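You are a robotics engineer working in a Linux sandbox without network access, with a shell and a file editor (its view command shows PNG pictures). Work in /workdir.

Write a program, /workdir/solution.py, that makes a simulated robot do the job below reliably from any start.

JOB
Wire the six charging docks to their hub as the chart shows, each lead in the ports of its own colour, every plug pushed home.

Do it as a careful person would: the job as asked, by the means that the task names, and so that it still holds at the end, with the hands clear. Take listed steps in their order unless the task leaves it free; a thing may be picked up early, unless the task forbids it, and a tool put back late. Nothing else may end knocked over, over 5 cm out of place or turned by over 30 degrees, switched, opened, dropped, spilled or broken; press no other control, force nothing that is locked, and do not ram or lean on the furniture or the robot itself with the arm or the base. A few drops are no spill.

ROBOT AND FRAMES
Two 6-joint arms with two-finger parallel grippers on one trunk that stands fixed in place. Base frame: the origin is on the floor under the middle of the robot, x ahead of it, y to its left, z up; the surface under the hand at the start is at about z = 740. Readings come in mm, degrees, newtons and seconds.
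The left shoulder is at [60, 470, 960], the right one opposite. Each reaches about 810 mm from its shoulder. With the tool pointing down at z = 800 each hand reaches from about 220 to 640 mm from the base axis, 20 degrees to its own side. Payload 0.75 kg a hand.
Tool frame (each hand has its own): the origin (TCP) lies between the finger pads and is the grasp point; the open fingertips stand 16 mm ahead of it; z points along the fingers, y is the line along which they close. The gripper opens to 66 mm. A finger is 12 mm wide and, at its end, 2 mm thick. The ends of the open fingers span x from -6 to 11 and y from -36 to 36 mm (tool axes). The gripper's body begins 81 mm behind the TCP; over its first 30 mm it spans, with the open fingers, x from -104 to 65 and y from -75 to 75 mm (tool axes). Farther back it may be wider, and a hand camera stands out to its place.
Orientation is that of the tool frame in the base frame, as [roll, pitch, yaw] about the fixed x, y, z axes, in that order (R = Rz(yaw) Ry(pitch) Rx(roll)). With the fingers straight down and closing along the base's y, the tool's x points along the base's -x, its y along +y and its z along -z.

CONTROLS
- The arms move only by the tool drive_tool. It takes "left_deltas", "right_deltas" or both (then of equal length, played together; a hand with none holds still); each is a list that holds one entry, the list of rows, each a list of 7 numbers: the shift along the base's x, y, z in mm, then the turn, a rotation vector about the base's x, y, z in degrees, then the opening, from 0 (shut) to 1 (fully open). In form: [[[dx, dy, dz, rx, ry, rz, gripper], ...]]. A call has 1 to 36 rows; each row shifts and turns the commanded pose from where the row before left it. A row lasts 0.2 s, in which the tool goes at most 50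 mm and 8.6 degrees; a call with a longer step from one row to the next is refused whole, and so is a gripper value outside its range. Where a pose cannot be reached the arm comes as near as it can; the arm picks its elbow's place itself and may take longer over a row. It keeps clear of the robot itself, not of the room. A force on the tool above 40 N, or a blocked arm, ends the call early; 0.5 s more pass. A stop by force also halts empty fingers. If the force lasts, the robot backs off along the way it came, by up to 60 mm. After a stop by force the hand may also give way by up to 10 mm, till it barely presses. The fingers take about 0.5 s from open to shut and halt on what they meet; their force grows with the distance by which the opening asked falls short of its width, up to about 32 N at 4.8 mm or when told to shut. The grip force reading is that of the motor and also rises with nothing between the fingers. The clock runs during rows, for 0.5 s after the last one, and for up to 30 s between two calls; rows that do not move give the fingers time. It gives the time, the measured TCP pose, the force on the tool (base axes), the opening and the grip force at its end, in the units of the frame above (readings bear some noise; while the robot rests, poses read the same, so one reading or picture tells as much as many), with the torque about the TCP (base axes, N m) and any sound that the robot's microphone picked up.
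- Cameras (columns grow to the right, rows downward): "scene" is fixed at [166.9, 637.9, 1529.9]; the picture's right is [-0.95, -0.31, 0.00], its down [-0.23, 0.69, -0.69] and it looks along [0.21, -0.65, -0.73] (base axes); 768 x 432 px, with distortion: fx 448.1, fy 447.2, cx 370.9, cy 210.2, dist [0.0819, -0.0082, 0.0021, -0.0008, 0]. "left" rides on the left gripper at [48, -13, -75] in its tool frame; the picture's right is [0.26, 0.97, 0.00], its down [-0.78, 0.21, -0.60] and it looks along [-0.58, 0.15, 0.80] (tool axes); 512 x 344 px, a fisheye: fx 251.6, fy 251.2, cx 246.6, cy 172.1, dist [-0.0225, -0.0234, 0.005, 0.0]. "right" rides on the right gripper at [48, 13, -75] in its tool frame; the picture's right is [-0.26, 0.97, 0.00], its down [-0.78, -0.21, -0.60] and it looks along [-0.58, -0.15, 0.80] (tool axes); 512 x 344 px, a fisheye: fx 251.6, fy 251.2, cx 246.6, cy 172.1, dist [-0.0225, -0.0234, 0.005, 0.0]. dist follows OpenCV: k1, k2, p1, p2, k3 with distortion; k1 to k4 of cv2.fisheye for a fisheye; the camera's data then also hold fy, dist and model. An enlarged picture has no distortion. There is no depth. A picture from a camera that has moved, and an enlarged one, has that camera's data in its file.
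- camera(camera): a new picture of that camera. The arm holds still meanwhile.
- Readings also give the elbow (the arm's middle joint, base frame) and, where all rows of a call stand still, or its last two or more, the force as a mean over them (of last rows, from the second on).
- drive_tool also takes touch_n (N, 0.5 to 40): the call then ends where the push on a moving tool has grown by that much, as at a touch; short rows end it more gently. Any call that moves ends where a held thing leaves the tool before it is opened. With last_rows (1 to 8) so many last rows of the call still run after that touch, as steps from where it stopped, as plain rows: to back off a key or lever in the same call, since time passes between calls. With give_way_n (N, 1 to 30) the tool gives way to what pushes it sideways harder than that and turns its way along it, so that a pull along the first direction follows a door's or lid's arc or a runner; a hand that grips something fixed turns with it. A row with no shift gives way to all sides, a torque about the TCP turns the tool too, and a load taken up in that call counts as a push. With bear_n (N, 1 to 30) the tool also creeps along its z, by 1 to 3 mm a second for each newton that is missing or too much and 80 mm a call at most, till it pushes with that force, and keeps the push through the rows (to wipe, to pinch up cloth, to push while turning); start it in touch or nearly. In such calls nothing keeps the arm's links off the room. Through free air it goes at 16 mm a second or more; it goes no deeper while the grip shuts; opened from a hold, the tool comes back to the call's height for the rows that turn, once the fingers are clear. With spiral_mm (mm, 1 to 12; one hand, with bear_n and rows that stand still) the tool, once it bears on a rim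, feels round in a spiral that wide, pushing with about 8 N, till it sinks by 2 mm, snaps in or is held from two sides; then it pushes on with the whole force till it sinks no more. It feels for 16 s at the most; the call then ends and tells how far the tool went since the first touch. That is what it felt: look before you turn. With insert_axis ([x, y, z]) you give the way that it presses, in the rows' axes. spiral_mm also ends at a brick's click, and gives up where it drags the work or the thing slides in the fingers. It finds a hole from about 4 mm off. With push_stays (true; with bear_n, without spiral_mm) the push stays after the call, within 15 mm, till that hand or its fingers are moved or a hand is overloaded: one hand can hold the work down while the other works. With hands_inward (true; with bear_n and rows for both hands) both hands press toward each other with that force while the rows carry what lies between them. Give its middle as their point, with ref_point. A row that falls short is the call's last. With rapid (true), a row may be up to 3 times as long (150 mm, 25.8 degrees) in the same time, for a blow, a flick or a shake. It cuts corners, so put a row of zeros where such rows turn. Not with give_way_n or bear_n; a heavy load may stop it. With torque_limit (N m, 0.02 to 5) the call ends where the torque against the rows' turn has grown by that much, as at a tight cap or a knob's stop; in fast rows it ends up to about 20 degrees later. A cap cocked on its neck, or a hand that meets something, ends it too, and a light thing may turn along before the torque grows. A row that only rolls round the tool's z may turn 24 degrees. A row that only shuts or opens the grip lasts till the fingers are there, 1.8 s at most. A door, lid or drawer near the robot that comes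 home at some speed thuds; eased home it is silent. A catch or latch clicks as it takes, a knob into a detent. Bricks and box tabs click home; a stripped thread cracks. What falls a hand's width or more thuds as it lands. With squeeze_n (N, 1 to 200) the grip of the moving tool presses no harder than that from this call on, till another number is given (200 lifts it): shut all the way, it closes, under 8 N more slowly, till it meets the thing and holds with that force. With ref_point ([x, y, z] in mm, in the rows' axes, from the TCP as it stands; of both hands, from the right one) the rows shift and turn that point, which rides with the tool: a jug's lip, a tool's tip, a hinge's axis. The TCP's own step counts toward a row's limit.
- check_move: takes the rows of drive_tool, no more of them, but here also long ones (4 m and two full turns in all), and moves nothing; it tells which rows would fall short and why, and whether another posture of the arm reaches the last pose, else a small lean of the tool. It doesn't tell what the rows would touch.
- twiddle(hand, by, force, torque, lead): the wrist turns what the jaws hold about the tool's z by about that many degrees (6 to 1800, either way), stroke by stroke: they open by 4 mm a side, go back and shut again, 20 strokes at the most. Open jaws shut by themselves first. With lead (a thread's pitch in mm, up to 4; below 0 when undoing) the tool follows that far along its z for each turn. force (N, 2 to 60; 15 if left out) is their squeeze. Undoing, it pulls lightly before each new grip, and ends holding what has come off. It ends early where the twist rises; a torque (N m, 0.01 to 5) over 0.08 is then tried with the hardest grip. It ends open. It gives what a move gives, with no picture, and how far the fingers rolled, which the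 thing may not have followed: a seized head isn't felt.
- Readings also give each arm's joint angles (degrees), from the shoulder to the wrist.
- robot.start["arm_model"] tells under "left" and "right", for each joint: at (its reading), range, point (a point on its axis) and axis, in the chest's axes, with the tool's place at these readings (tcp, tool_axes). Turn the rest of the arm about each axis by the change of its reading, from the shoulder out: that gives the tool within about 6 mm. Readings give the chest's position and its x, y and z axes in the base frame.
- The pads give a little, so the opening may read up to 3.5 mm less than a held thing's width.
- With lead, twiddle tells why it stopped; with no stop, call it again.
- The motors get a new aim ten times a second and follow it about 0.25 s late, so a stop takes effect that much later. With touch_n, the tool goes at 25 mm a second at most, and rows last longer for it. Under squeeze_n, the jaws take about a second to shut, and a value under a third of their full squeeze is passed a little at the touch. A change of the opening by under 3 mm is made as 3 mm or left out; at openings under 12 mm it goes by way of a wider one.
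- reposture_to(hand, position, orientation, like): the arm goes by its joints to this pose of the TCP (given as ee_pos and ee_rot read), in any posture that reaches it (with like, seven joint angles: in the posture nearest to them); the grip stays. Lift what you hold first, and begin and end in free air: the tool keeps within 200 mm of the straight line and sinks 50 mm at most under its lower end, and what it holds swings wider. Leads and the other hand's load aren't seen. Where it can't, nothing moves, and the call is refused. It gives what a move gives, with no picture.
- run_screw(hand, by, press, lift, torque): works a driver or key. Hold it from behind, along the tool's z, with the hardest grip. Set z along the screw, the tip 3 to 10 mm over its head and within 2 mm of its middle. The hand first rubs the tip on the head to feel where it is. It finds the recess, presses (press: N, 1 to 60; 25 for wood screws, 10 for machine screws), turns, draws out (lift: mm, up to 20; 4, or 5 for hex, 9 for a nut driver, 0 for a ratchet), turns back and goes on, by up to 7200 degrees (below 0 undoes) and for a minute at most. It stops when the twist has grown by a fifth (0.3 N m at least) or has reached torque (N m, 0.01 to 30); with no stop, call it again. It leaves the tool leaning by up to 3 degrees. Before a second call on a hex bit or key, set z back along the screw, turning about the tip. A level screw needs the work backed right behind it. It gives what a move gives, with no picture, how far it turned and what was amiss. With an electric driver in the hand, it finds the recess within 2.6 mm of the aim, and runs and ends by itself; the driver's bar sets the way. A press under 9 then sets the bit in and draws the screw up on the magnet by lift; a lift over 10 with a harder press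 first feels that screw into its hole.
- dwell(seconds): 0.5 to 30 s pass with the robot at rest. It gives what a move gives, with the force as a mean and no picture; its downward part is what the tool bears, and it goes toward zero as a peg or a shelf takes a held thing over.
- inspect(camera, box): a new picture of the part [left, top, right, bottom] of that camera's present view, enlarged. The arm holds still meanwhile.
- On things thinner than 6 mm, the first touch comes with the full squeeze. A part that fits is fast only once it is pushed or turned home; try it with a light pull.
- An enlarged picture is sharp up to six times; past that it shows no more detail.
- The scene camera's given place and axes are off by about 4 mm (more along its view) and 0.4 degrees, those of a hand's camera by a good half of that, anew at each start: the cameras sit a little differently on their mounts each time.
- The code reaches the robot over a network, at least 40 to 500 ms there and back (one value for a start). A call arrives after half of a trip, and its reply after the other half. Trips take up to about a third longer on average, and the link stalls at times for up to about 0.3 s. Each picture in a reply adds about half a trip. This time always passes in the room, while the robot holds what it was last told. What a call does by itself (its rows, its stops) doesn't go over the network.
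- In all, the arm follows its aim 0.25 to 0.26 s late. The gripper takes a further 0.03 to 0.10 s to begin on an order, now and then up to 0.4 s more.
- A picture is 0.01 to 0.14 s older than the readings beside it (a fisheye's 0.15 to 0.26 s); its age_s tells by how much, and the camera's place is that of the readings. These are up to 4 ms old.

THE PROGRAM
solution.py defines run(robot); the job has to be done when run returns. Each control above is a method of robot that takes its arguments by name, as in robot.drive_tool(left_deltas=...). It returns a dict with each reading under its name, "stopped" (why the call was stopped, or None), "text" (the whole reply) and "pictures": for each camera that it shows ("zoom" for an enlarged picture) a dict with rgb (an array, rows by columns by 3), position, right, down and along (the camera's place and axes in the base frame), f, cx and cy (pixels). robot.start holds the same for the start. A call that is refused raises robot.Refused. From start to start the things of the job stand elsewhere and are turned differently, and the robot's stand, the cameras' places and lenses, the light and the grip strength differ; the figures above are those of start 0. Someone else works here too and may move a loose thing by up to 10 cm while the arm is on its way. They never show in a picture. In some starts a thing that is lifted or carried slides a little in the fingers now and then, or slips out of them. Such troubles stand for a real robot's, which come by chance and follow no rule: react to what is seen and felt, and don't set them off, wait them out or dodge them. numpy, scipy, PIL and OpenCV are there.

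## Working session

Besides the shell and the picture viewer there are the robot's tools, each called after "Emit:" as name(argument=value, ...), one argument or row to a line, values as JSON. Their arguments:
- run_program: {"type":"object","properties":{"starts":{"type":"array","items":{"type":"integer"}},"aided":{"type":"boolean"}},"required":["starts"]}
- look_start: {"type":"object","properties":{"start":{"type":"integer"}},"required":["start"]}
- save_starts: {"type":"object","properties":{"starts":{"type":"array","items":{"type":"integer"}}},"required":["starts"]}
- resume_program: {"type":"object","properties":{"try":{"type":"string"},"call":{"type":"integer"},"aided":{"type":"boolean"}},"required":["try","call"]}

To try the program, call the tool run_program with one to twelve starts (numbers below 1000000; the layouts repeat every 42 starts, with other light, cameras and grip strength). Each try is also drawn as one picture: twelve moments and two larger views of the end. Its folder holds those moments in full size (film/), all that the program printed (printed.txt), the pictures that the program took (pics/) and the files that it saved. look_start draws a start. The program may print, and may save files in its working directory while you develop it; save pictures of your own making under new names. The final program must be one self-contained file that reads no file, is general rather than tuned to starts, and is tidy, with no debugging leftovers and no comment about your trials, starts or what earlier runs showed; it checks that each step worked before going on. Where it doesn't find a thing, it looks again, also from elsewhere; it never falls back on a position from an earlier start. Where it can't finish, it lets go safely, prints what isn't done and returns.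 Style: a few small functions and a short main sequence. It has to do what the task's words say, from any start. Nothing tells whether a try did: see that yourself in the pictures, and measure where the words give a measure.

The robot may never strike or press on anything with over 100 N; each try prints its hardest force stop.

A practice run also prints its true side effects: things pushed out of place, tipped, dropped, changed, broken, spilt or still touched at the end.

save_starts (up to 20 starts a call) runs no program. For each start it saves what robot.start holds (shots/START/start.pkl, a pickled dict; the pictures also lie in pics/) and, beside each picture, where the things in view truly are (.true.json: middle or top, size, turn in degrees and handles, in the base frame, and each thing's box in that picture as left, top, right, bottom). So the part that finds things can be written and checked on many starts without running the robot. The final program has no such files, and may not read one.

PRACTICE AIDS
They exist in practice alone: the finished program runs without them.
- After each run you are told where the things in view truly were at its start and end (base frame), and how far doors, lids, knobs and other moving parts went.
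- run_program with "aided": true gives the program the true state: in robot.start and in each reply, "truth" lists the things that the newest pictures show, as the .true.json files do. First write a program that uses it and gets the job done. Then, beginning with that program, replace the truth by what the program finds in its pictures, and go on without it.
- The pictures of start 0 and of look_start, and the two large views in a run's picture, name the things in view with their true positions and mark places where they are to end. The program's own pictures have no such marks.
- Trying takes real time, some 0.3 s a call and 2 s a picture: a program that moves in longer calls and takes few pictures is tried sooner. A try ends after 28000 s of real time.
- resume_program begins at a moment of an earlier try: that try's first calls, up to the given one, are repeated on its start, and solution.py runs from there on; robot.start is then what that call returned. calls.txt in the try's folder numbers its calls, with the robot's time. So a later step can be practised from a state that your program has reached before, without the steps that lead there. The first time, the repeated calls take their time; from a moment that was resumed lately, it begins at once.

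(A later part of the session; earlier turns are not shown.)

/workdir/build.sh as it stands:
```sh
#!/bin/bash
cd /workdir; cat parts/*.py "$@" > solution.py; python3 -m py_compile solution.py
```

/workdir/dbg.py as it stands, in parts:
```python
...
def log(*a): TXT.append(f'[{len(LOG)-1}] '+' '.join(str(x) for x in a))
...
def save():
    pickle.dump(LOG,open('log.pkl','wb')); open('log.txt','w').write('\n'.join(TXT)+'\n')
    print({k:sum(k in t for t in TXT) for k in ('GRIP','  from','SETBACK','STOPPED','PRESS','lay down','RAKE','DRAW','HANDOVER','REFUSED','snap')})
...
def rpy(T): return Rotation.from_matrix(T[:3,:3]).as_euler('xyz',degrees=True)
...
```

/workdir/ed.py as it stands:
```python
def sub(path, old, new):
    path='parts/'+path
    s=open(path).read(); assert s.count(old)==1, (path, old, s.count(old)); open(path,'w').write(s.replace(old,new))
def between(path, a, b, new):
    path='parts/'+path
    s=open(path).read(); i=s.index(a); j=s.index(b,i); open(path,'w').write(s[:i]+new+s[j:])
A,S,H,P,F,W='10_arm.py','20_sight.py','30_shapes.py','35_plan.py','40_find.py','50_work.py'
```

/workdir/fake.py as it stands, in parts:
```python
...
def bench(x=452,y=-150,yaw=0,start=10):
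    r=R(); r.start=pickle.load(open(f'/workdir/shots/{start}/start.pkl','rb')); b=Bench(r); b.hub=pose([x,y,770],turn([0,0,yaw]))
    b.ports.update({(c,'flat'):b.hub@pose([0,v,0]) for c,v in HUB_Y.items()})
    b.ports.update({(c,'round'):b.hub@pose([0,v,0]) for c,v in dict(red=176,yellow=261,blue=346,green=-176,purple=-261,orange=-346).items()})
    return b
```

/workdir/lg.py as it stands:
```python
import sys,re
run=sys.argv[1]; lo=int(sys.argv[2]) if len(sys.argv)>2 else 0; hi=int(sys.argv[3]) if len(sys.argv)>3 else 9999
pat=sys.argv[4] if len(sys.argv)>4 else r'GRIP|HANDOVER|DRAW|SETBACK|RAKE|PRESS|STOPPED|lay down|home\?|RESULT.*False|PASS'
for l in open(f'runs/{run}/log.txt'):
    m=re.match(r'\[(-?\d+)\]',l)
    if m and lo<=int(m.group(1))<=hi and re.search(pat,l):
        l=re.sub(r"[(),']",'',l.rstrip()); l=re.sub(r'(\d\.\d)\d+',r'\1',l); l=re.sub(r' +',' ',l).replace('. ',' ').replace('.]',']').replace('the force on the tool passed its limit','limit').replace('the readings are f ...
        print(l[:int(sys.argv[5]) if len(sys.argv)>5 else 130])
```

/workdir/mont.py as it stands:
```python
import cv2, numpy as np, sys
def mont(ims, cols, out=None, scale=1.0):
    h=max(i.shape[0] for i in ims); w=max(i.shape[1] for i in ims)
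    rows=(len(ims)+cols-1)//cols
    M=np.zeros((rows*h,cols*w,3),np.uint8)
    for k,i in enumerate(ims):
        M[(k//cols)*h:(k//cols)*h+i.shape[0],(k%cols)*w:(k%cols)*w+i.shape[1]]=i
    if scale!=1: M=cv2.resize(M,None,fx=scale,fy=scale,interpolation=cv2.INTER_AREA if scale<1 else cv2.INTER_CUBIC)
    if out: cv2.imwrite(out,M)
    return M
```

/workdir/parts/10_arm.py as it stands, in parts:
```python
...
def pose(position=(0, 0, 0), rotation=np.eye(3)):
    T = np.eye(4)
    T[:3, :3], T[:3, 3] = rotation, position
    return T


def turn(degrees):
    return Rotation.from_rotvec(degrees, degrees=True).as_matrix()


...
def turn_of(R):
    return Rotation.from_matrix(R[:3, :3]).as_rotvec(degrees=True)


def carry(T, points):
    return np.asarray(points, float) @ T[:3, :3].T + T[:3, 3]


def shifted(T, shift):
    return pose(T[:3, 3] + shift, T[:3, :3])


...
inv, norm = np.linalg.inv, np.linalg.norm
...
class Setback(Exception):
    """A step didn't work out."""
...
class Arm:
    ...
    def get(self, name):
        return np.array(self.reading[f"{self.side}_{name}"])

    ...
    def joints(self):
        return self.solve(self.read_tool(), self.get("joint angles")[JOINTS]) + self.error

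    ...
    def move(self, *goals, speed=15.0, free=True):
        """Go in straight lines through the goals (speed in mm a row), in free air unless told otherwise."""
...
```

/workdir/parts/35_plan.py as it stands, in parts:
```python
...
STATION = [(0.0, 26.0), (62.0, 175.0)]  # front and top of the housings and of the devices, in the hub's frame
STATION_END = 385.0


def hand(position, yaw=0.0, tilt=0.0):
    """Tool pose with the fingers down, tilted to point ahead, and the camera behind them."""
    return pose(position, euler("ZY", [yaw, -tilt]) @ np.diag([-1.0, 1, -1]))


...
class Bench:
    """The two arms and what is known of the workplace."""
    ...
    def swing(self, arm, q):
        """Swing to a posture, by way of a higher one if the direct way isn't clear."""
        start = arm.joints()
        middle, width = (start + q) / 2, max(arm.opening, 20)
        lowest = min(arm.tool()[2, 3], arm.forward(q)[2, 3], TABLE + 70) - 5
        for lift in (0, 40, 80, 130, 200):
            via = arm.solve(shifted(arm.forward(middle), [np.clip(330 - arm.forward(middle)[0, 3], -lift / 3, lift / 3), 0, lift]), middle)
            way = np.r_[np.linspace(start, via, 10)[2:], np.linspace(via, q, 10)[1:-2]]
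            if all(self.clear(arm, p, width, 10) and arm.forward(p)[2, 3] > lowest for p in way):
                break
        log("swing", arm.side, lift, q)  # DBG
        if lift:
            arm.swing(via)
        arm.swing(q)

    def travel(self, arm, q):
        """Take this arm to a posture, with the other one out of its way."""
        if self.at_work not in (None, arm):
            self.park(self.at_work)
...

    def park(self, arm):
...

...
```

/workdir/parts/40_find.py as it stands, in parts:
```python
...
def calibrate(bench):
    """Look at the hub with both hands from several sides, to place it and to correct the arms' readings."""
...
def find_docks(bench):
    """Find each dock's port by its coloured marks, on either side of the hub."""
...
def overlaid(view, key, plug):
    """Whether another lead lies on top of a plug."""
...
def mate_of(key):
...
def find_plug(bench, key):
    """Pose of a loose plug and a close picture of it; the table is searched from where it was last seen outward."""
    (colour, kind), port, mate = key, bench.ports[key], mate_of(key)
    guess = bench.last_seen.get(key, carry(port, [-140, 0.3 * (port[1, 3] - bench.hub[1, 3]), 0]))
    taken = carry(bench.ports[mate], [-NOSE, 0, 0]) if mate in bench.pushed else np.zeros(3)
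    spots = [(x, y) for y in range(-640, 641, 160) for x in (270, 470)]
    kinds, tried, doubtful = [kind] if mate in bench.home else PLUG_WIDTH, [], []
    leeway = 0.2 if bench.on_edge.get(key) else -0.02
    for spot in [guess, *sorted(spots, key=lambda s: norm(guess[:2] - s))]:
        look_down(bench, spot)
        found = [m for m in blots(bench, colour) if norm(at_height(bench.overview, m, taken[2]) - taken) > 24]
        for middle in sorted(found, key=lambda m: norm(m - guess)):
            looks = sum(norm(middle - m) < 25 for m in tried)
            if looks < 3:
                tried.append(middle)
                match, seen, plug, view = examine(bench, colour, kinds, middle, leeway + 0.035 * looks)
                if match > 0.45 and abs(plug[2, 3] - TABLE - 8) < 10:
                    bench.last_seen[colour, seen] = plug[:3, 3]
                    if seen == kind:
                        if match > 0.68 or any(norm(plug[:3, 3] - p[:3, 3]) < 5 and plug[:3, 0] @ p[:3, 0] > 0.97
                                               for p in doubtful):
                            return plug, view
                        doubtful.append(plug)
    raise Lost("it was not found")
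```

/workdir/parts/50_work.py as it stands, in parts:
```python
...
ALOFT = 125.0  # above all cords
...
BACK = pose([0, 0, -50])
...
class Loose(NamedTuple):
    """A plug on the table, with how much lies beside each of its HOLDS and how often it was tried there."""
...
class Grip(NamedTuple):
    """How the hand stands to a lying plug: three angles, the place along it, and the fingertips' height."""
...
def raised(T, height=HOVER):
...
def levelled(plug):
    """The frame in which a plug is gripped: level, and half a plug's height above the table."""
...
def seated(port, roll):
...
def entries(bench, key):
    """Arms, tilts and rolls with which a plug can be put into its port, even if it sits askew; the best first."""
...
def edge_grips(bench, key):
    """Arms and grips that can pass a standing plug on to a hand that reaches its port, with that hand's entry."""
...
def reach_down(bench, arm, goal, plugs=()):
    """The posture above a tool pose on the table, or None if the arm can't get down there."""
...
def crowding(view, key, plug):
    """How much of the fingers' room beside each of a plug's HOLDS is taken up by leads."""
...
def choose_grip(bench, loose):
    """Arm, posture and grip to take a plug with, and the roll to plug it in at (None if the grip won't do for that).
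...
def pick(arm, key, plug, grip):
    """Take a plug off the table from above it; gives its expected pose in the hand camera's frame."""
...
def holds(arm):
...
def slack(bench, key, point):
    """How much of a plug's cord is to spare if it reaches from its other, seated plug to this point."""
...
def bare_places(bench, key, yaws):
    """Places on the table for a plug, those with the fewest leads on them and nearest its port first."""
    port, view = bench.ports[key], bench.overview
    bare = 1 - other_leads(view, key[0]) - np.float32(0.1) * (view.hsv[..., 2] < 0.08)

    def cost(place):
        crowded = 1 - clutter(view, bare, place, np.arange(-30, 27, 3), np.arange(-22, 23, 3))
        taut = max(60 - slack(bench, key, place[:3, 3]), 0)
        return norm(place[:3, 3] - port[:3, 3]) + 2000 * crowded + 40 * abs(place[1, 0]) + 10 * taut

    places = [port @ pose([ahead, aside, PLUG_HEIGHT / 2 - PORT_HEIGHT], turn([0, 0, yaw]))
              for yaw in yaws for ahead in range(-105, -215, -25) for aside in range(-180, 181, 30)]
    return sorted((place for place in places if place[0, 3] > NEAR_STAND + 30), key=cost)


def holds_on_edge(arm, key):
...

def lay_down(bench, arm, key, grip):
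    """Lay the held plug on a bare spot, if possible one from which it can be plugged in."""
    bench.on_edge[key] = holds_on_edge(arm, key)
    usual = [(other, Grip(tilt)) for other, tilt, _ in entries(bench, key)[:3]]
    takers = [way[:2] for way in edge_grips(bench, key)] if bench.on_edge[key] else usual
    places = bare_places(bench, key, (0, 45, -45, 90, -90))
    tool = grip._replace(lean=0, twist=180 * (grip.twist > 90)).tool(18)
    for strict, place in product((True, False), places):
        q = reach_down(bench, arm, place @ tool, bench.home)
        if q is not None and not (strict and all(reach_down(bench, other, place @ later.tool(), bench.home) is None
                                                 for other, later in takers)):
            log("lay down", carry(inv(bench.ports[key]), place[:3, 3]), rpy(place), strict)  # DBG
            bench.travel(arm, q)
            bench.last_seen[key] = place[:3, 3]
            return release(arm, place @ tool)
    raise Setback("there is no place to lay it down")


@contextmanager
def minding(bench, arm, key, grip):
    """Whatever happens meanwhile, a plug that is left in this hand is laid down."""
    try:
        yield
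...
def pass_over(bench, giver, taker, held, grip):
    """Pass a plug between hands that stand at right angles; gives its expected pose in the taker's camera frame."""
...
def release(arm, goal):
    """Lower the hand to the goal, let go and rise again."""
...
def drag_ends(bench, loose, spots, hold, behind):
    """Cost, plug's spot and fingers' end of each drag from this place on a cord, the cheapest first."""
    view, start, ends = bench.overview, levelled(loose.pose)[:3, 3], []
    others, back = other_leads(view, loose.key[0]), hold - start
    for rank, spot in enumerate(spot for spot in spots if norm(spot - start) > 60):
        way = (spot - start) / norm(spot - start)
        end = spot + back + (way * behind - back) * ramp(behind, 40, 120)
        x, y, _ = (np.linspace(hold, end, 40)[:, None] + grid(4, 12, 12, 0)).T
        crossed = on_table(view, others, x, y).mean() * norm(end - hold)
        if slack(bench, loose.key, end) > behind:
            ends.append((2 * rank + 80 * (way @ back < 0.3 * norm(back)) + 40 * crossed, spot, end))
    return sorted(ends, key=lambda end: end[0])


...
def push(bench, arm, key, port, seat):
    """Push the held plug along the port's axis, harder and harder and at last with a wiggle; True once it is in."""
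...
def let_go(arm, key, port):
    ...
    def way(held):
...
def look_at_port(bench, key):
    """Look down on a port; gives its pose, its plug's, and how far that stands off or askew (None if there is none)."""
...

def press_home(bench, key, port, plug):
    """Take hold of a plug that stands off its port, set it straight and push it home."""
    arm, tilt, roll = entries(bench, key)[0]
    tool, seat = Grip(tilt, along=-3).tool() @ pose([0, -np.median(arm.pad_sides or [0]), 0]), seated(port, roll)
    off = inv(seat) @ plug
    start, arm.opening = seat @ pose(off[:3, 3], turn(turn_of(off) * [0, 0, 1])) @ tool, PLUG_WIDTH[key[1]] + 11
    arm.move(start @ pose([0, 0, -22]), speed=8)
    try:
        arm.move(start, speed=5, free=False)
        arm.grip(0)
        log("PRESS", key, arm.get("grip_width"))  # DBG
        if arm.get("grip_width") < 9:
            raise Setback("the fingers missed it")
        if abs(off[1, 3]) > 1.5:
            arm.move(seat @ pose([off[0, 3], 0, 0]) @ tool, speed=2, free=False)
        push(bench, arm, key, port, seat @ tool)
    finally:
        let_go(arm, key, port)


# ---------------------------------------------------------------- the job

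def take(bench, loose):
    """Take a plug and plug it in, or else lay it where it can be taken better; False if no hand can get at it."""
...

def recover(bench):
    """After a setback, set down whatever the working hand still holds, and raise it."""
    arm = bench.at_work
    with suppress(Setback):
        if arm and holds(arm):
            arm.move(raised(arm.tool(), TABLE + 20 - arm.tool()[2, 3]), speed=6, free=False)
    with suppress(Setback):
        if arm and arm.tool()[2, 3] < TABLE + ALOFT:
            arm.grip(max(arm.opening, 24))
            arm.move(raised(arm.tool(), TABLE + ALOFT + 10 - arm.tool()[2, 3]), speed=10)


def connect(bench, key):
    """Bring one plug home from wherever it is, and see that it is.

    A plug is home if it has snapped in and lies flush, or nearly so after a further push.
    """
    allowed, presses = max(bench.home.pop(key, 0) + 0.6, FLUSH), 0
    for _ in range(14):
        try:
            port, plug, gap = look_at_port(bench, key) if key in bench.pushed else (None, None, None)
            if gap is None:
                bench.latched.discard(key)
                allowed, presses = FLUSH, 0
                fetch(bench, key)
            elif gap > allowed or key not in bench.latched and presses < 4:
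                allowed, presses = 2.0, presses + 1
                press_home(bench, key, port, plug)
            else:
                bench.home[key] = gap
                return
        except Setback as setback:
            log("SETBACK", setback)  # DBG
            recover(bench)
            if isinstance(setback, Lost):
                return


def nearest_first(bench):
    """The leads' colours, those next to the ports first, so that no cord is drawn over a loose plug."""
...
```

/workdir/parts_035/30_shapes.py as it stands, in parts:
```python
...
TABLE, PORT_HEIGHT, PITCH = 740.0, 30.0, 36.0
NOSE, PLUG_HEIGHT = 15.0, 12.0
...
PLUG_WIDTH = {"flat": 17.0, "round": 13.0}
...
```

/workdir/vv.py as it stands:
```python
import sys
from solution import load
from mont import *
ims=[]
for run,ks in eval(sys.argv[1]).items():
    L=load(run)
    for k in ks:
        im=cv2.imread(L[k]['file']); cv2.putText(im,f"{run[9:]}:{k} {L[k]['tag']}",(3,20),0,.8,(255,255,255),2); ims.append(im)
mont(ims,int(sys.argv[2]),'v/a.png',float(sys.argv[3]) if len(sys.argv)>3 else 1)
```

```bash
cd /workdir && python3 lg.py 036_start31 0 999 'GRIP|HANDOVER|DRAW|SETBACK|lay down|meet|taken|REFUSED|held|from' 140 | tail -52; echo; python3 lg.py 036_start27 0 999 'blue|meet|taken|held|from|push|home|PRESS' 120 | sed -n '/GRIP blue/,$p' | head -40
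```

```text
[21] REFUSED [ 53.4 29.8 90.8 0.9 44.3 100.3] [ 60.7 18.7 120.7 18.5 -10.0 51.4]
[21] meet 103.5 [ 1.4 -2.3 1.0] F [ 3.3 -1.7 0.4] w 30.1
[22] taken 105.5 [ 1.5 -2.6 1.0] F [ 3.1 -3.3 1 ] w 10.8
[22] lay down [-130 120 -24] [ 0 0 89.4] True
[26] GRIP red flat right [20 0 0 -1 0] None 138.7
[27] SETBACK it doesnt lie as it was seen
[29] GRIP red flat right [10 0 0 -9 0] None 154.8
[31] lay down [-105 90 -24] [ 0 0 89.4] True
[33] GRIP red flat right [20 0 0 -1 0] None 191.7
[35] lay down [-105 120 -24] [ 0 0 89.4] True
[37] GRIP red flat right [20 0 0 -1 0] None 228.5
[39] lay down [-130 120 -24] [ 0 0 89.4] True
[41] GRIP red flat right [20 0 0 -1 0] None 265.1
[43] lay down [-105 180 -24] [ 0 0 44.4] True
[45] HANDOVER red flat left [-10 0 0 13 0] 25
[47] meet 338.6 [ 0.1 0.4 -0.8] F [ 0 -0.3 0.5] w 29.7
[48] taken 340.6 [ 0.2 0.7 -0.5] F [-0.1 -1.2 0.1] w 15.7
[49] held [0.8 0.8 0.8 0.8 0.2] [ 0.0 1.3 -0.0 0.0 -1.3 0.2] 15.7
[50] from [-14.5 0.4 -1.2 0.0 0.2 -0.0]
[55] REFUSED [ 21.8 33.7 93.5 32.1 43.2 -93.0] [ 60.4 18.4 121.1 17.0 -10.0 52.7]
[55] meet 422.9 [ 1.7 -0.5 0.3] F [ 3.7 -2.8 -1.1] w 29.7
[56] taken 424.8 [ 0.7 -1.0 1.0] F [ 2.5 -2.5 0 ] w 10.8
[56] lay down [-180 180 -24] [ 0 0 44.4] True
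[60] HANDOVER green flat left [-10 0 0 13 0] 25
[62] lay down [-205 150 -24] [ 0 0 89.4] True
[64] GRIP green flat right [25 0 0 -1 0] 0 498.1
[67] held [0.9] [ 0.8 0.0 -0.4 -0.6 1.6 0.0] 15.7
[68] from [-13.7 -0.2 0.2 0.1 -0.3 -0.1]
[73] REFUSED [57.8 29.2 92.2 0.1 43.5 99.4] [ 60.6 18.8 120.8 17.4 -10.2 52.4]
[73] meet 587.6 [ 0.3 -1.2 0.8] F [-1.2 1 0.7] w 29.7
[74] taken 589.5 [ 0.4 -1.4 1.0] F [-1.6 1 0.3] w 10.8
[74] meet 614.3 [-0.4 1.2 -0.1] F [-2.8 -3.5 0 ] w 29.7
[75] taken 616.2 [-0.0 1.5 0.2] F [-3.5 -2.4 -0.2] w 15.7
[75] REFUSED [ 60.1 28.7 111.3 13.8 -10.2 55.1] [ 49.9 44.8 75.9 -26.9 46.0 67.1]
[76] held [0.8] [ 1.4 0.1 0.0 -0.4 -1.0 0.2] 15.7
[77] from [-14.6 -0.6 1.1 -0.2 0.1 -0.0]
[83] REFUSED [ 11.8 11.1 135.0 42.3 38.5 -118.3] [ 60.4 18.6 120.9 17.0 -10.1 52.7]
[83] meet 701.5 [-0.1 -0.4 -1.7 ] F [ 3.8 -3.2 -1.5] w 29.7
[84] taken 703.5 [-1.1 -1.8 0.4] F [ 1.6 -1.8 0.6] w 11.2
[92] REFUSED [60.4 40.8 54.4 11.7 91.1 59.8] [ 46.8 48.7 39.9 10.2 100.7 47.8]
[105] SETBACK it was not found

[66] GRIP blue flat left [20 0 0 -1 0] None 411.5
[70] lying blue round [0.9 0.3 0.5 0.3 0.7 0.5 ] [429.4 123.5 744.1 ] [ -1.5 1.9 -41.9]
[72] lying blue flat [0.4 0.3 0.9 0.3 0.9 0.3] [374.5 40.2 743.2] [ 6.4 2.5 -84.5]
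[74] meet 483.7 [ 0.6 -0.6 -0.1] F [ 2.1 0.6 -0.7] w 29.6
[75] taken 485.4 [0.7 0.1 0.0] F [3.4 2.6 0.3] w 10.9
[75] meet 509.9 [-0.5 0.0 0.3] F [-2.2 0.2 0.1] w 29.9
[76] taken 511.6 [-0.6 -1.5 1.8] F [-1.2 1 -0.2] w 16.7
[77] held [0.3 0.4 0.4 0.4 0.0] [ 0.4 0.6 1.1 -0.2 4.1 -0.1 ] 16.0
[78] from [-13.8 1.2 -1.3 0.1 0.3 0.0]
[78] push 0 0 [-7.7 -1.2 -0.9] [-7.8 6 1.9]
[78] push 8 0 [-7.4 -1.4 -1.3] [-15.1 3.5 2.6]
[78] push 14 0 [-6.8 -2.0 -1.3] [-19.4 -0.7 1.8]
[78] push 19 0 [-6.6 -2.2 -1.8] [-26.1 3.1 0.5]
[78] push 23 0 [-6.4 -2.6 -2.2] [-26.3 -2.6 0.3]
[78] push 25 1.5 [-6.2 -2.6 -1.8] [-24.5 -6.3 -5.4]
[78] push 27 -1.5 [-5.5 -3.1 -2.3] [-28.6 -0.8 0.2]
[78] push 29 1 [-5.3 -3.0 -2.5] [-29 -4.5 -1.7]
[78] push 31 -1 [-5.2 -3.1 -2.7] [-33 2.3 -0.5]
[79] held [0.6 0.6 0.4 0.7 0.4] [-0.9 0.2 3.0 0.9 -5.9 -0.3] 16.0
[80] from [-14.8 2.5 0.0 0.1 0.2 -0.1]
[80] push 0 0 [-9.0 -0.6 1.4 ] [-10 8.6 6.5]
[80] push 8 0 [-7.4 -0.2 1.4 ] [-17.3 5.4 4.1]
[80] push 14 0 [-7.3 -0.3 0.4] [-24.4 6.9 4.4]
[80] push 19 0 [-7.1 -0.3 -0.0] [-26.1 1.9 2.2]
[80] push 23 0 [-6.9 -0.2 -0.3] [-29.9 2.1 2.6]
[80] push 25 1.5 [-6.9 -0.3 -0.2] [-20.5 -8.6 -6.2]
[80] push 27 -1.5 [-6.6 -0.4 -0.4] [-33.6 2.9 4.8]
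[80] push 27 1 [-6.5 -0.3 -0.6] [-30.6 -0.2 3.7]
[80] push 29 -1 [-6.2 -0.5 -0.6] [-35.8 3.9 3.6]
[81] held [0.9] [-2.0 0.0 3.6 1.9 -7.2 -0.7] 16.0
[82] from [-14.2 -0.0 -0.1 0.1 -0.0 0.0]
[82] push 0 0 [-7.7 -0.3 0.3] [-7.6 6.3 1.5]
[82] push 8 0 [-5.9 0.8 0.0] [-11.2 0.8 1.6]
[82] push 14 0 [-5.2 0.5 0.1 ] [-23.1 4.1 0.8]
[82] push 19 0 [-4.9 0.3 0 ] [-31.4 4.9 2.4]
[82] push 23 0 [-2.7 0.6 0.0] [-29.8 2.2 1.8]
[82] push 25 1.5 [-1.0 0.4 -0.2] [-25.6 -3.1 0.4]
[82] push 27 -1.5 [-0.5 0.1 -0.4] [-35 5.9 3.7]
[82] push 27 1 [-0.0 0.3 -0.0] [-35.5 5 0.8]
[82] push 27 -1 [ 0.0 0.2 -0.1] [-35.9 4.7 3.7]
```

View /workdir/runs/036_start31/film.png

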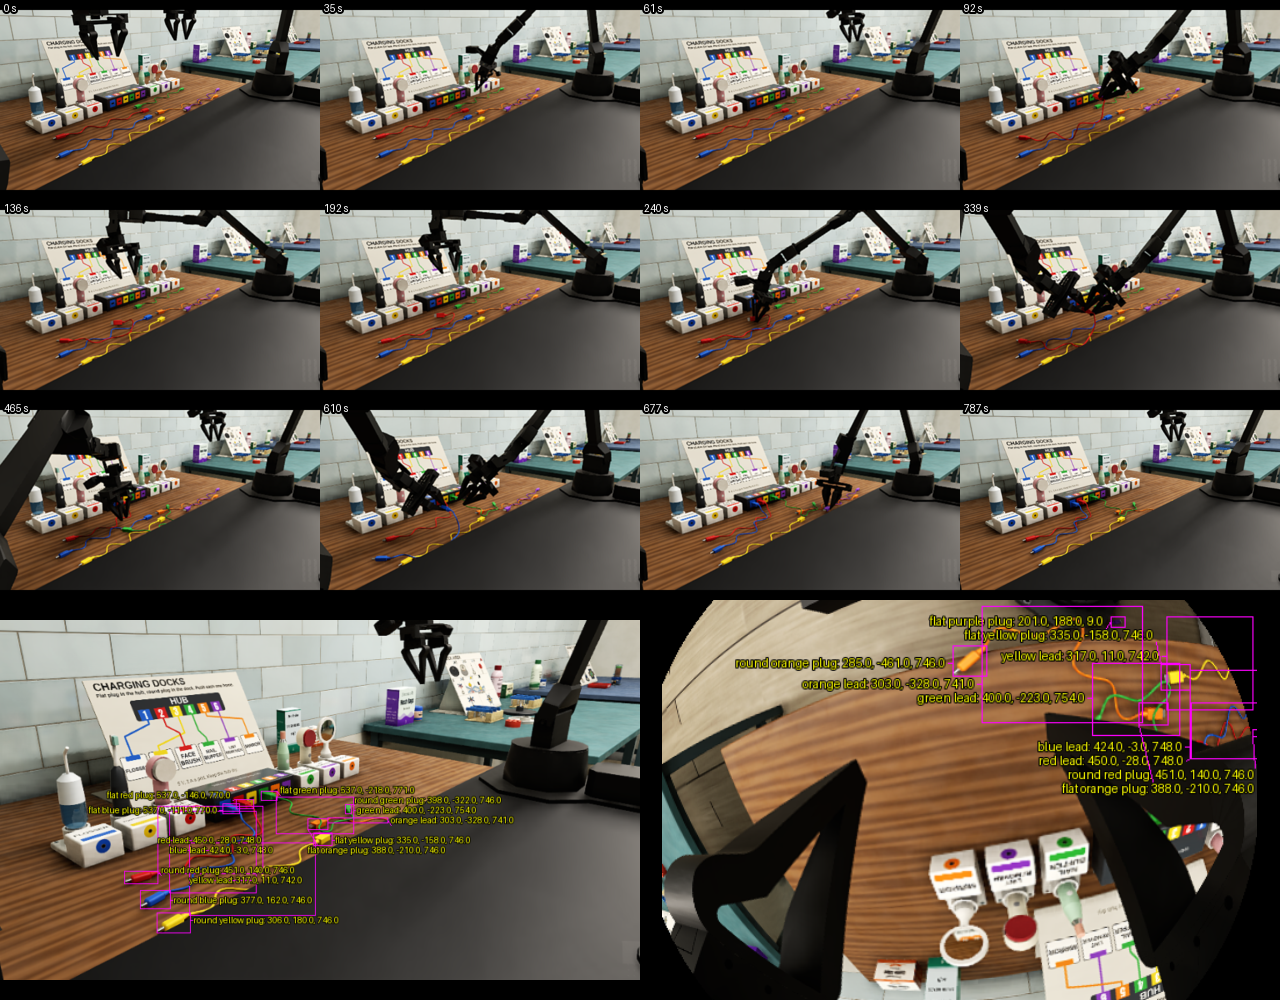

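```bash
cd /workdir && python3 vv.py "{'036_start27':[72,74,75,76,77,78,81,83],'036_start31':[45,47,48,49]}" 4 0.55;  python3 lg.py 036_start27 0 999 'GRIP|HANDOVER|DRAW|SETBACK|lay down|taken' 100 | head -30
```

```text
[25] taken 113.5 [-0.1 -0.8 -0.6] F [-1.3 -4.1 0.8] w 10.9
[25] lay down [-105 -60 -24] [ 0 0 -90.8] True
[29] HANDOVER red flat right [-10 0 0 13 0] 25
[31] lay down [-130 -120 -24] [ 0 0 -0.8] True
[33] GRIP red flat left [25 0 0 -1 0] 0 122.0
[43] taken 268.9 [ 0.0 -2.8 1.2] F [-0.1 -0.3 0.3] w 10.9
[43] lay down [-105 30 -24] [ 0 0 44.2] True
[47] HANDOVER green flat left [-10 0 0 13 0] 25
[49] lay down [-105 -30 -24] [ 0 0 89.2] True
[51] GRIP green flat right [25 0 0 -1 0] 0 342.5
[66] GRIP blue flat left [20 0 0 -1 0] None 411.5
[68] lay down [-105 60 -24] [ 0 0 -0.8] True
[75] taken 485.4 [0.7 0.1 0.0] F [3.4 2.6 0.3] w 10.9
[76] taken 511.6 [-0.6 -1.5 1.8] F [-1.2 1 -0.2] w 16.7
[98] GRIP purple flat right [20 0 0 -1 3.5] None 1080.4
[100] lay down [-130 60 -24] [ 0 0 44.2] True
[102] GRIP purple flat right [20 0 0 -9 0] None 1110.7
[104] lay down [-105 0 -24] [ 0 0 -0.8] True
[107] DRAW purple flat right 212 181 181 [20 0 0 0 0] [338.9 -78.8 746 ] [320.2 -93.0 746 ] [ 302.1 
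[111] GRIP purple flat right [25 0 0 -1 0] 0 1184.8
```

View /workdir/v/a.png

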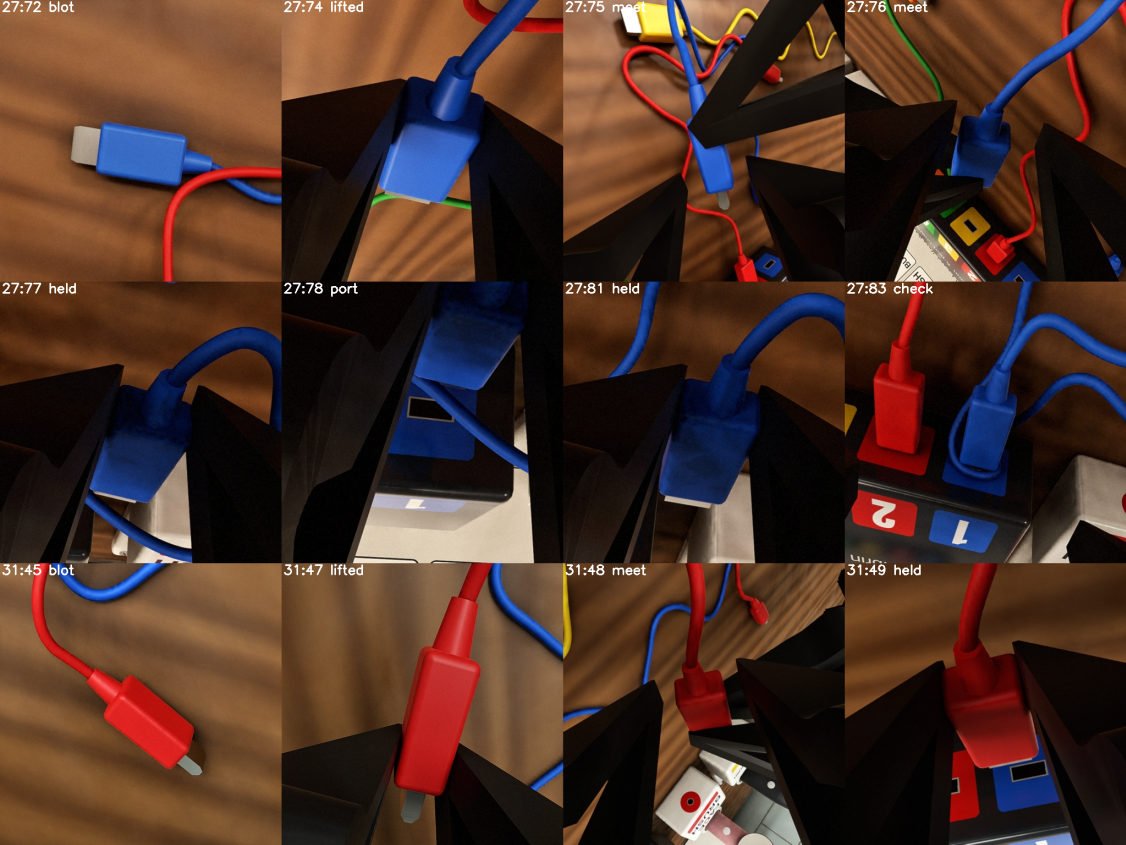

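```bash
cd /workdir; python3 lg.py 035_start0 260 999 'STOPPED|PRESS' 150; n=$(python3 lg.py 035_start0 260 999 'STOPPED' | head -1 | sed 's/\[\([0-9]*\)\].*/\1/'); python3 lg.py 035_start0 $((n-8)) $((n+3)) '.' 130 | grep -v "port\|straight" | tail -32
```

```text
[261] PRESS yellow flat 15.9
[267] PRESS red round 11.9
[346] STOPPED right stopped in row 5 right hand: limit at 41 N ; the commanded pose is now the measured one [stopped in row 5 right hand: limit at 41 
[346] STOPPED right stopped right hand: limit at 55 N ; the commanded pose is now the measured one [stopped right hand: limit at 55 N ; the commanded 
[346] STOPPED right stopped right hand: limit at 59 N ; the commanded pose is now the measured one [stopped right hand: limit at 59 N ; the commanded 
[339] home? [-0.1 -0.0 0.0 -1.1 -0.1 0.3]
[339] RESULT red round True
[339] swing left 0 [ 39.1 36.3 83.1 -22.7 42.8 52.9]
[340] home? [-0.3 -0.4 0 -0.5 -0.1 1.4]
[340] RESULT yellow round True
[340] PASS
[340] swing left 0 [ -1.9 -11.4 110.8 -0.2 90.5 -1.9]
[340] swing right 0 [34.7 42.1 52.2 7.8 96.9 34.9]
[341] swing right 0 [ 46.5 53 31.8 10.3 104.4 48.2]
[343] lying blue flat [0.9 0.2 0.8 0.3] [411.2 -9.5 745.5] [ 14.4 0.2 -49.3]
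[343] crowded [0.1 0.1 0.1 0.1] True 2
[343] GRIP blue flat right [40 17.5 0 3 3.5 ] 0 2475.6
[343] swing right 0 [ 66.7 60.6 47.0 -43.3 81.4 132.8]
[344] hover 0.6 [-3.7 0.5 -0.2 0.5 -0.6 -0.2]
[344] down 2486.2 [ 0.0 0.3 -1.6] F [-3.6 -9.8 1.6] w 27.0
[344] shut 2487.9 [ 0.0 0.5 -1.5] F [-1.8 -5.2 1.7] w 11.3
[345] swing right 0 [ 59.1 60.0 49.6 -42.1 55.7 79.7]
[346] held [0.3 0.2 0.3 0.2 0.4] [ 0.7 2.2 -1.5 0.8 10.1 0.0] 11.3
[346] lay down [-180 0 -24] [ 0 0 -0.6] True
[346] swing right 0 [ 68.3 43.6 80.6 -49.9 51.6 99.8 ]
[346] SETBACK it doesnt sit well in the fingers
[346] STOPPED right stopped in row 5 right hand: limit at 41 N ; the commanded pose is now the measured one [stopped in row 5 righ
[346] swing right 0 [47.0 43.1 50.3 10.1 95.9 47.2]
[346] STOPPED right stopped right hand: limit at 55 N ; the commanded pose is now the measured one [stopped right hand: limit at 5
[346] SETBACK the right arm stopped short
[346] swing right 0 [47.0 43.1 50.3 10.1 95.9 47.2]
[346] STOPPED right stopped right hand: limit at 59 N ; the commanded pose is now the measured one [stopped right hand: limit at 5
[346] SETBACK the right arm stopped short
[346] swing right 0 [47.0 43.1 50.3 10.1 95.9 47.2]
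[348] lying blue flat [ 0.2 0.1 0.2 0.2 0.1 -0.0 0.1 -0 ] [385.6 21.1 748.2] [ 83.9 -0.2 120.5]
[348] swing right 0 [ -1.9 -11.4 110.8 -0.3 90.6 -1.9]
[348] swing left 0 [17.8 45.4 43.5 0.5 92.4 17.8]
```

```bash
cd /workdir && cat > e.py <<'E'
from ed import *
sub(F,'leeway = 0.2 if','leeway = 0.1 if')
sub(W,'for aside in range(-180, 181, 30)]\n    return sorted((place','for aside in range(-390, 391, 30)]\n    return sorted((place')
between(W,'def lay_down(','@contextmanager','''def lay_down(bench, arm, key, grip):
    """Lay the held plug on a bare spot, if possible one from which it can be plugged in."""
    bench.on_edge[key] = holds_on_edge(arm, key)
    usual = [(other, Grip(tilt)) for other, tilt, _ in entries(bench, key)[:3]]
    takers = [way[:2] for way in edge_grips(bench, key)] if bench.on_edge[key] else usual

    def handy(place):
        return any(all(reach_down(bench, other, shifted(place, [0, y, 0]) @ later.tool(), bench.home) is not None
                       for y in (0, -20 * other.sign)) for other, later in takers)

    tool = grip._replace(lean=0, twist=180 * (grip.twist > 90)).tool(18)
    for strict, place in product((True, False), bare_places(bench, key, (0, 45, -45, 90, -90))):
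        q = reach_down(bench, arm, place @ tool, bench.home)
        if q is not None and (not strict or handy(place)):
            log("lay down", carry(inv(bench.ports[key]), place[:3, 3]), rpy(place), strict)  # DBG
            bench.travel(arm, q)
            bench.last_seen[key] = place[:3, 3]
            return release(arm, place @ tool)
    raise Setback("there is no place to lay it down")


''')
sub(W,'if slack(bench, loose.key, end) > behind:','if slack(bench, loose.key, end) > behind and end[0] > bench.hub[0, 3] - TABLE_DEPTH:')
sub(P,'STATION_END = 385.0\n','STATION_END = 385.0\nTABLE_DEPTH = 255.0  # in front of the ports\n')
between(W,'def press_home(','# ---------------------------------------------------------------- the job','''def grasp_seated(bench, key, port, plug):
    """Take hold of a plug in a port and set it straight; gives the arm, its grip, and the tool's pose with the plug home."""
    arm, tilt, roll = entries(bench, key)[0]
    grip, seat = Grip(tilt, along=-3), seated(port, roll)
    tool, off = grip.tool() @ pose([0, -np.median(arm.pad_sides or [0]), 0]), inv(seat) @ plug
    start, arm.opening = seat @ pose(off[:3, 3], turn(turn_of(off) * [0, 0, 1])) @ tool, PLUG_WIDTH[key[1]] + 11
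    arm.move(start @ pose([0, 0, -22]), speed=8)
    arm.move(start, speed=5, free=False)
    arm.grip(0)
    log("PRESS", key, arm.get("grip_width"))  # DBG
    if arm.get("grip_width") < 9:
        raise Setback("the fingers missed it")
    if abs(off[1, 3]) > 1.5:
        arm.move(seat @ pose([off[0, 3], 0, 0]) @ tool, speed=2, free=False)
    return arm, grip, seat @ tool


def press_home(bench, key, port, plug):
    arm, _, seat = grasp_seated(bench, key, port, plug)
    push(bench, arm, key, port, seat)
    let_go(arm, key, port)


def pull_out(bench, key, port, plug):
    arm, grip, seat = grasp_seated(bench, key, port, plug)
    out = shifted(seat, -45 * port[:3, 0])
    log("PULL")  # DBG
    arm.move(out, raised(out, 30), speed=4, free=False)
    lay_down(bench, arm, key, grip)


''')
between(W,'def recover(','def connect(','''def recover(bench):
    """After a setback, set down whatever a hand still holds, unless that is at a port, and raise the hand."""
    for arm in bench.arms:
        with suppress(Setback):
            if holds(arm) and carry(inv(bench.hub), arm.tool()[:3, 3])[0] < -45:
                arm.move(raised(arm.tool(), TABLE + 20 - arm.tool()[2, 3]), speed=6, free=False)
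        with suppress(Setback):
            if holds(arm) or arm.tool()[2, 3] < TABLE + ALOFT:
                arm.grip(max(arm.opening, 24))
                arm.move(raised(arm.tool(), TABLE + ALOFT + 10 - arm.tool()[2, 3]), speed=10)


''')
sub(W,'''            elif gap > allowed or key not in''','''            elif gap > allowed and presses >= 3:
                pull_out(bench, key, port, plug)
            elif gap > allowed or key not in''')
E
python3 e.py; sed -n '/^def take_standing/,/^def nearest_first/p' parts/50_work.py | head -5; grep -n "at_work" parts/*.py
```

```text
def take_standing(bench, loose):
    """Take a flat plug that stands on its edge, and pass it to the other hand to plug in; False if no hand can."""
    key = loose.key
    for giver, grip, (taker, tilt, roll) in edge_grips(bench, key):
        q, rear = reach_down(bench, giver, levelled(loose.pose) @ grip.tool(), bench.home), Grip(tilt, along=-9)
parts/35_plan.py:40:        self.at_work, self.overview = None, None
parts/35_plan.py:82:        if self.at_work not in (None, arm):
parts/35_plan.py:83:            self.park(self.at_work)
parts/35_plan.py:84:        self.at_work = arm
parts/35_plan.py:89:        self.at_work = None
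parts/35_plan.py:94:            for arm in arms or sorted(self.arms, key=lambda arm: -arm.sign * T[1, 3] - 60 * (arm is self.at_work)):
parts/40_find.py:195:    bench.overview = bench.at_work.look()
parts/40_find.py:204:    view = bench.at_work.look(middle, 90)
parts/50_work.py:248:    bench.at_work = taker
parts/50_work.py:258:        bench.at_work = giver
parts/50_work.py:260:        bench.at_work.grip(24)
parts/50_work.py:261:        bench.at_work.move(bench.at_work.tool() @ BACK, speed=8)
parts/50_work.py:649:        bench.park(bench.at_work)
```

```bash
cd /workdir && cat > e.py <<'E'
from ed import *
sub(P,'        self.at_work, self.overview = None, None\n','        self.at_work, self.overview, self.unparked = None, None, set()\n')
sub(P,'''        start = arm.joints()
        middle, width''','''        self.unparked.add(arm)
        start = arm.joints()
        middle, width''')
sub(P,'''        if self.at_work not in (None, arm):
            self.park(self.at_work)
''','''        for other in self.unparked - {arm}:
            self.park(other)
''')
sub(P,'''        self.at_work = None

''','''        self.unparked.remove(arm)

''')
sub(W,'    bench.at_work = taker\n    try:','    leaver = taker\n    try:')
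sub(W,'''        bench.at_work = giver
    finally:
        bench.at_work.grip(24)
        bench.at_work.move(bench.at_work.tool() @ BACK, speed=8)
''','''        leaver = giver
    finally:
        leaver.grip(24)
        leaver.move(leaver.tool() @ BACK, speed=8)
''')
sub(W,'        bench.park(bench.at_work)\n','        for arm in list(bench.unparked):\n            bench.park(arm)\n')
E
python3 e.py
cat > e9.py <<'E'

def run(robot):
    bench=Bench(robot)
    try:
        for arm in bench.arms: bench.park(arm)
        calibrate(bench); find_docks(bench)
        for colour in nearest_first(bench):
            key=(colour,'flat'); out=[]
            try:
                for _ in range(3):
                    plug,view=find_plug(bench,key)
                    loose=Loose(key,plug,crowding(view,key,levelled(plug)),0)
                    choice=choose_grip(bench,loose)
                    if choice is None or overlaid(view,key,levelled(plug)): raise Setback('skip')
                    arm,q,grip,roll=choice
                    if roll is not None: break
                    take(bench,loose)
                grip=grip._replace(along=-9,rise=0); other=bench.arms[arm is bench.arms[0]]; front=Grip(-10,0,0,NOSE-2)
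                bench.travel(arm,q)
                with minding(bench,arm,key,grip), minding(bench,other,key,front):
                    held=pick(arm,key,plug,grip)
                    held=pass_over(bench,arm,other,held,front); out.append(f"{other.side} w{float(other.get('grip_width')):.1f}")
            except Setback as s:
                out.append('!'+str(s)); recover(bench)
            n=len(TXT)
            connect(bench,key); out.append(str(key in bench.home))
            connect(bench,mate_of(key)); out.append(str(mate_of(key) in bench.home))
            if colour in ('red','purple'):
              k=key if colour=='red' else mate_of(key)
              if k in bench.home:
                try:
                    port,plug,gap=look_at_port(bench,k); bench.home.pop(k); pull_out(bench,k,port,plug)
                except Setback as s:
                    out.append('!'+str(s)); recover(bench)
                connect(bench,k); out.append('again '+str(k in bench.home))
            print(colour,' '.join(out),''.join(c for t in TXT[n:] for w,c in (('GRIP','G'),('HANDOVER','H'),('lay down','l'),('SETBACK','!'),('DRAW','D'),('PULL','U'),('  from','i'),('] taken','t')) if w in t))
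    finally: save()
E
./build.sh dbg.py e9.py
```

```text
(no output)
```

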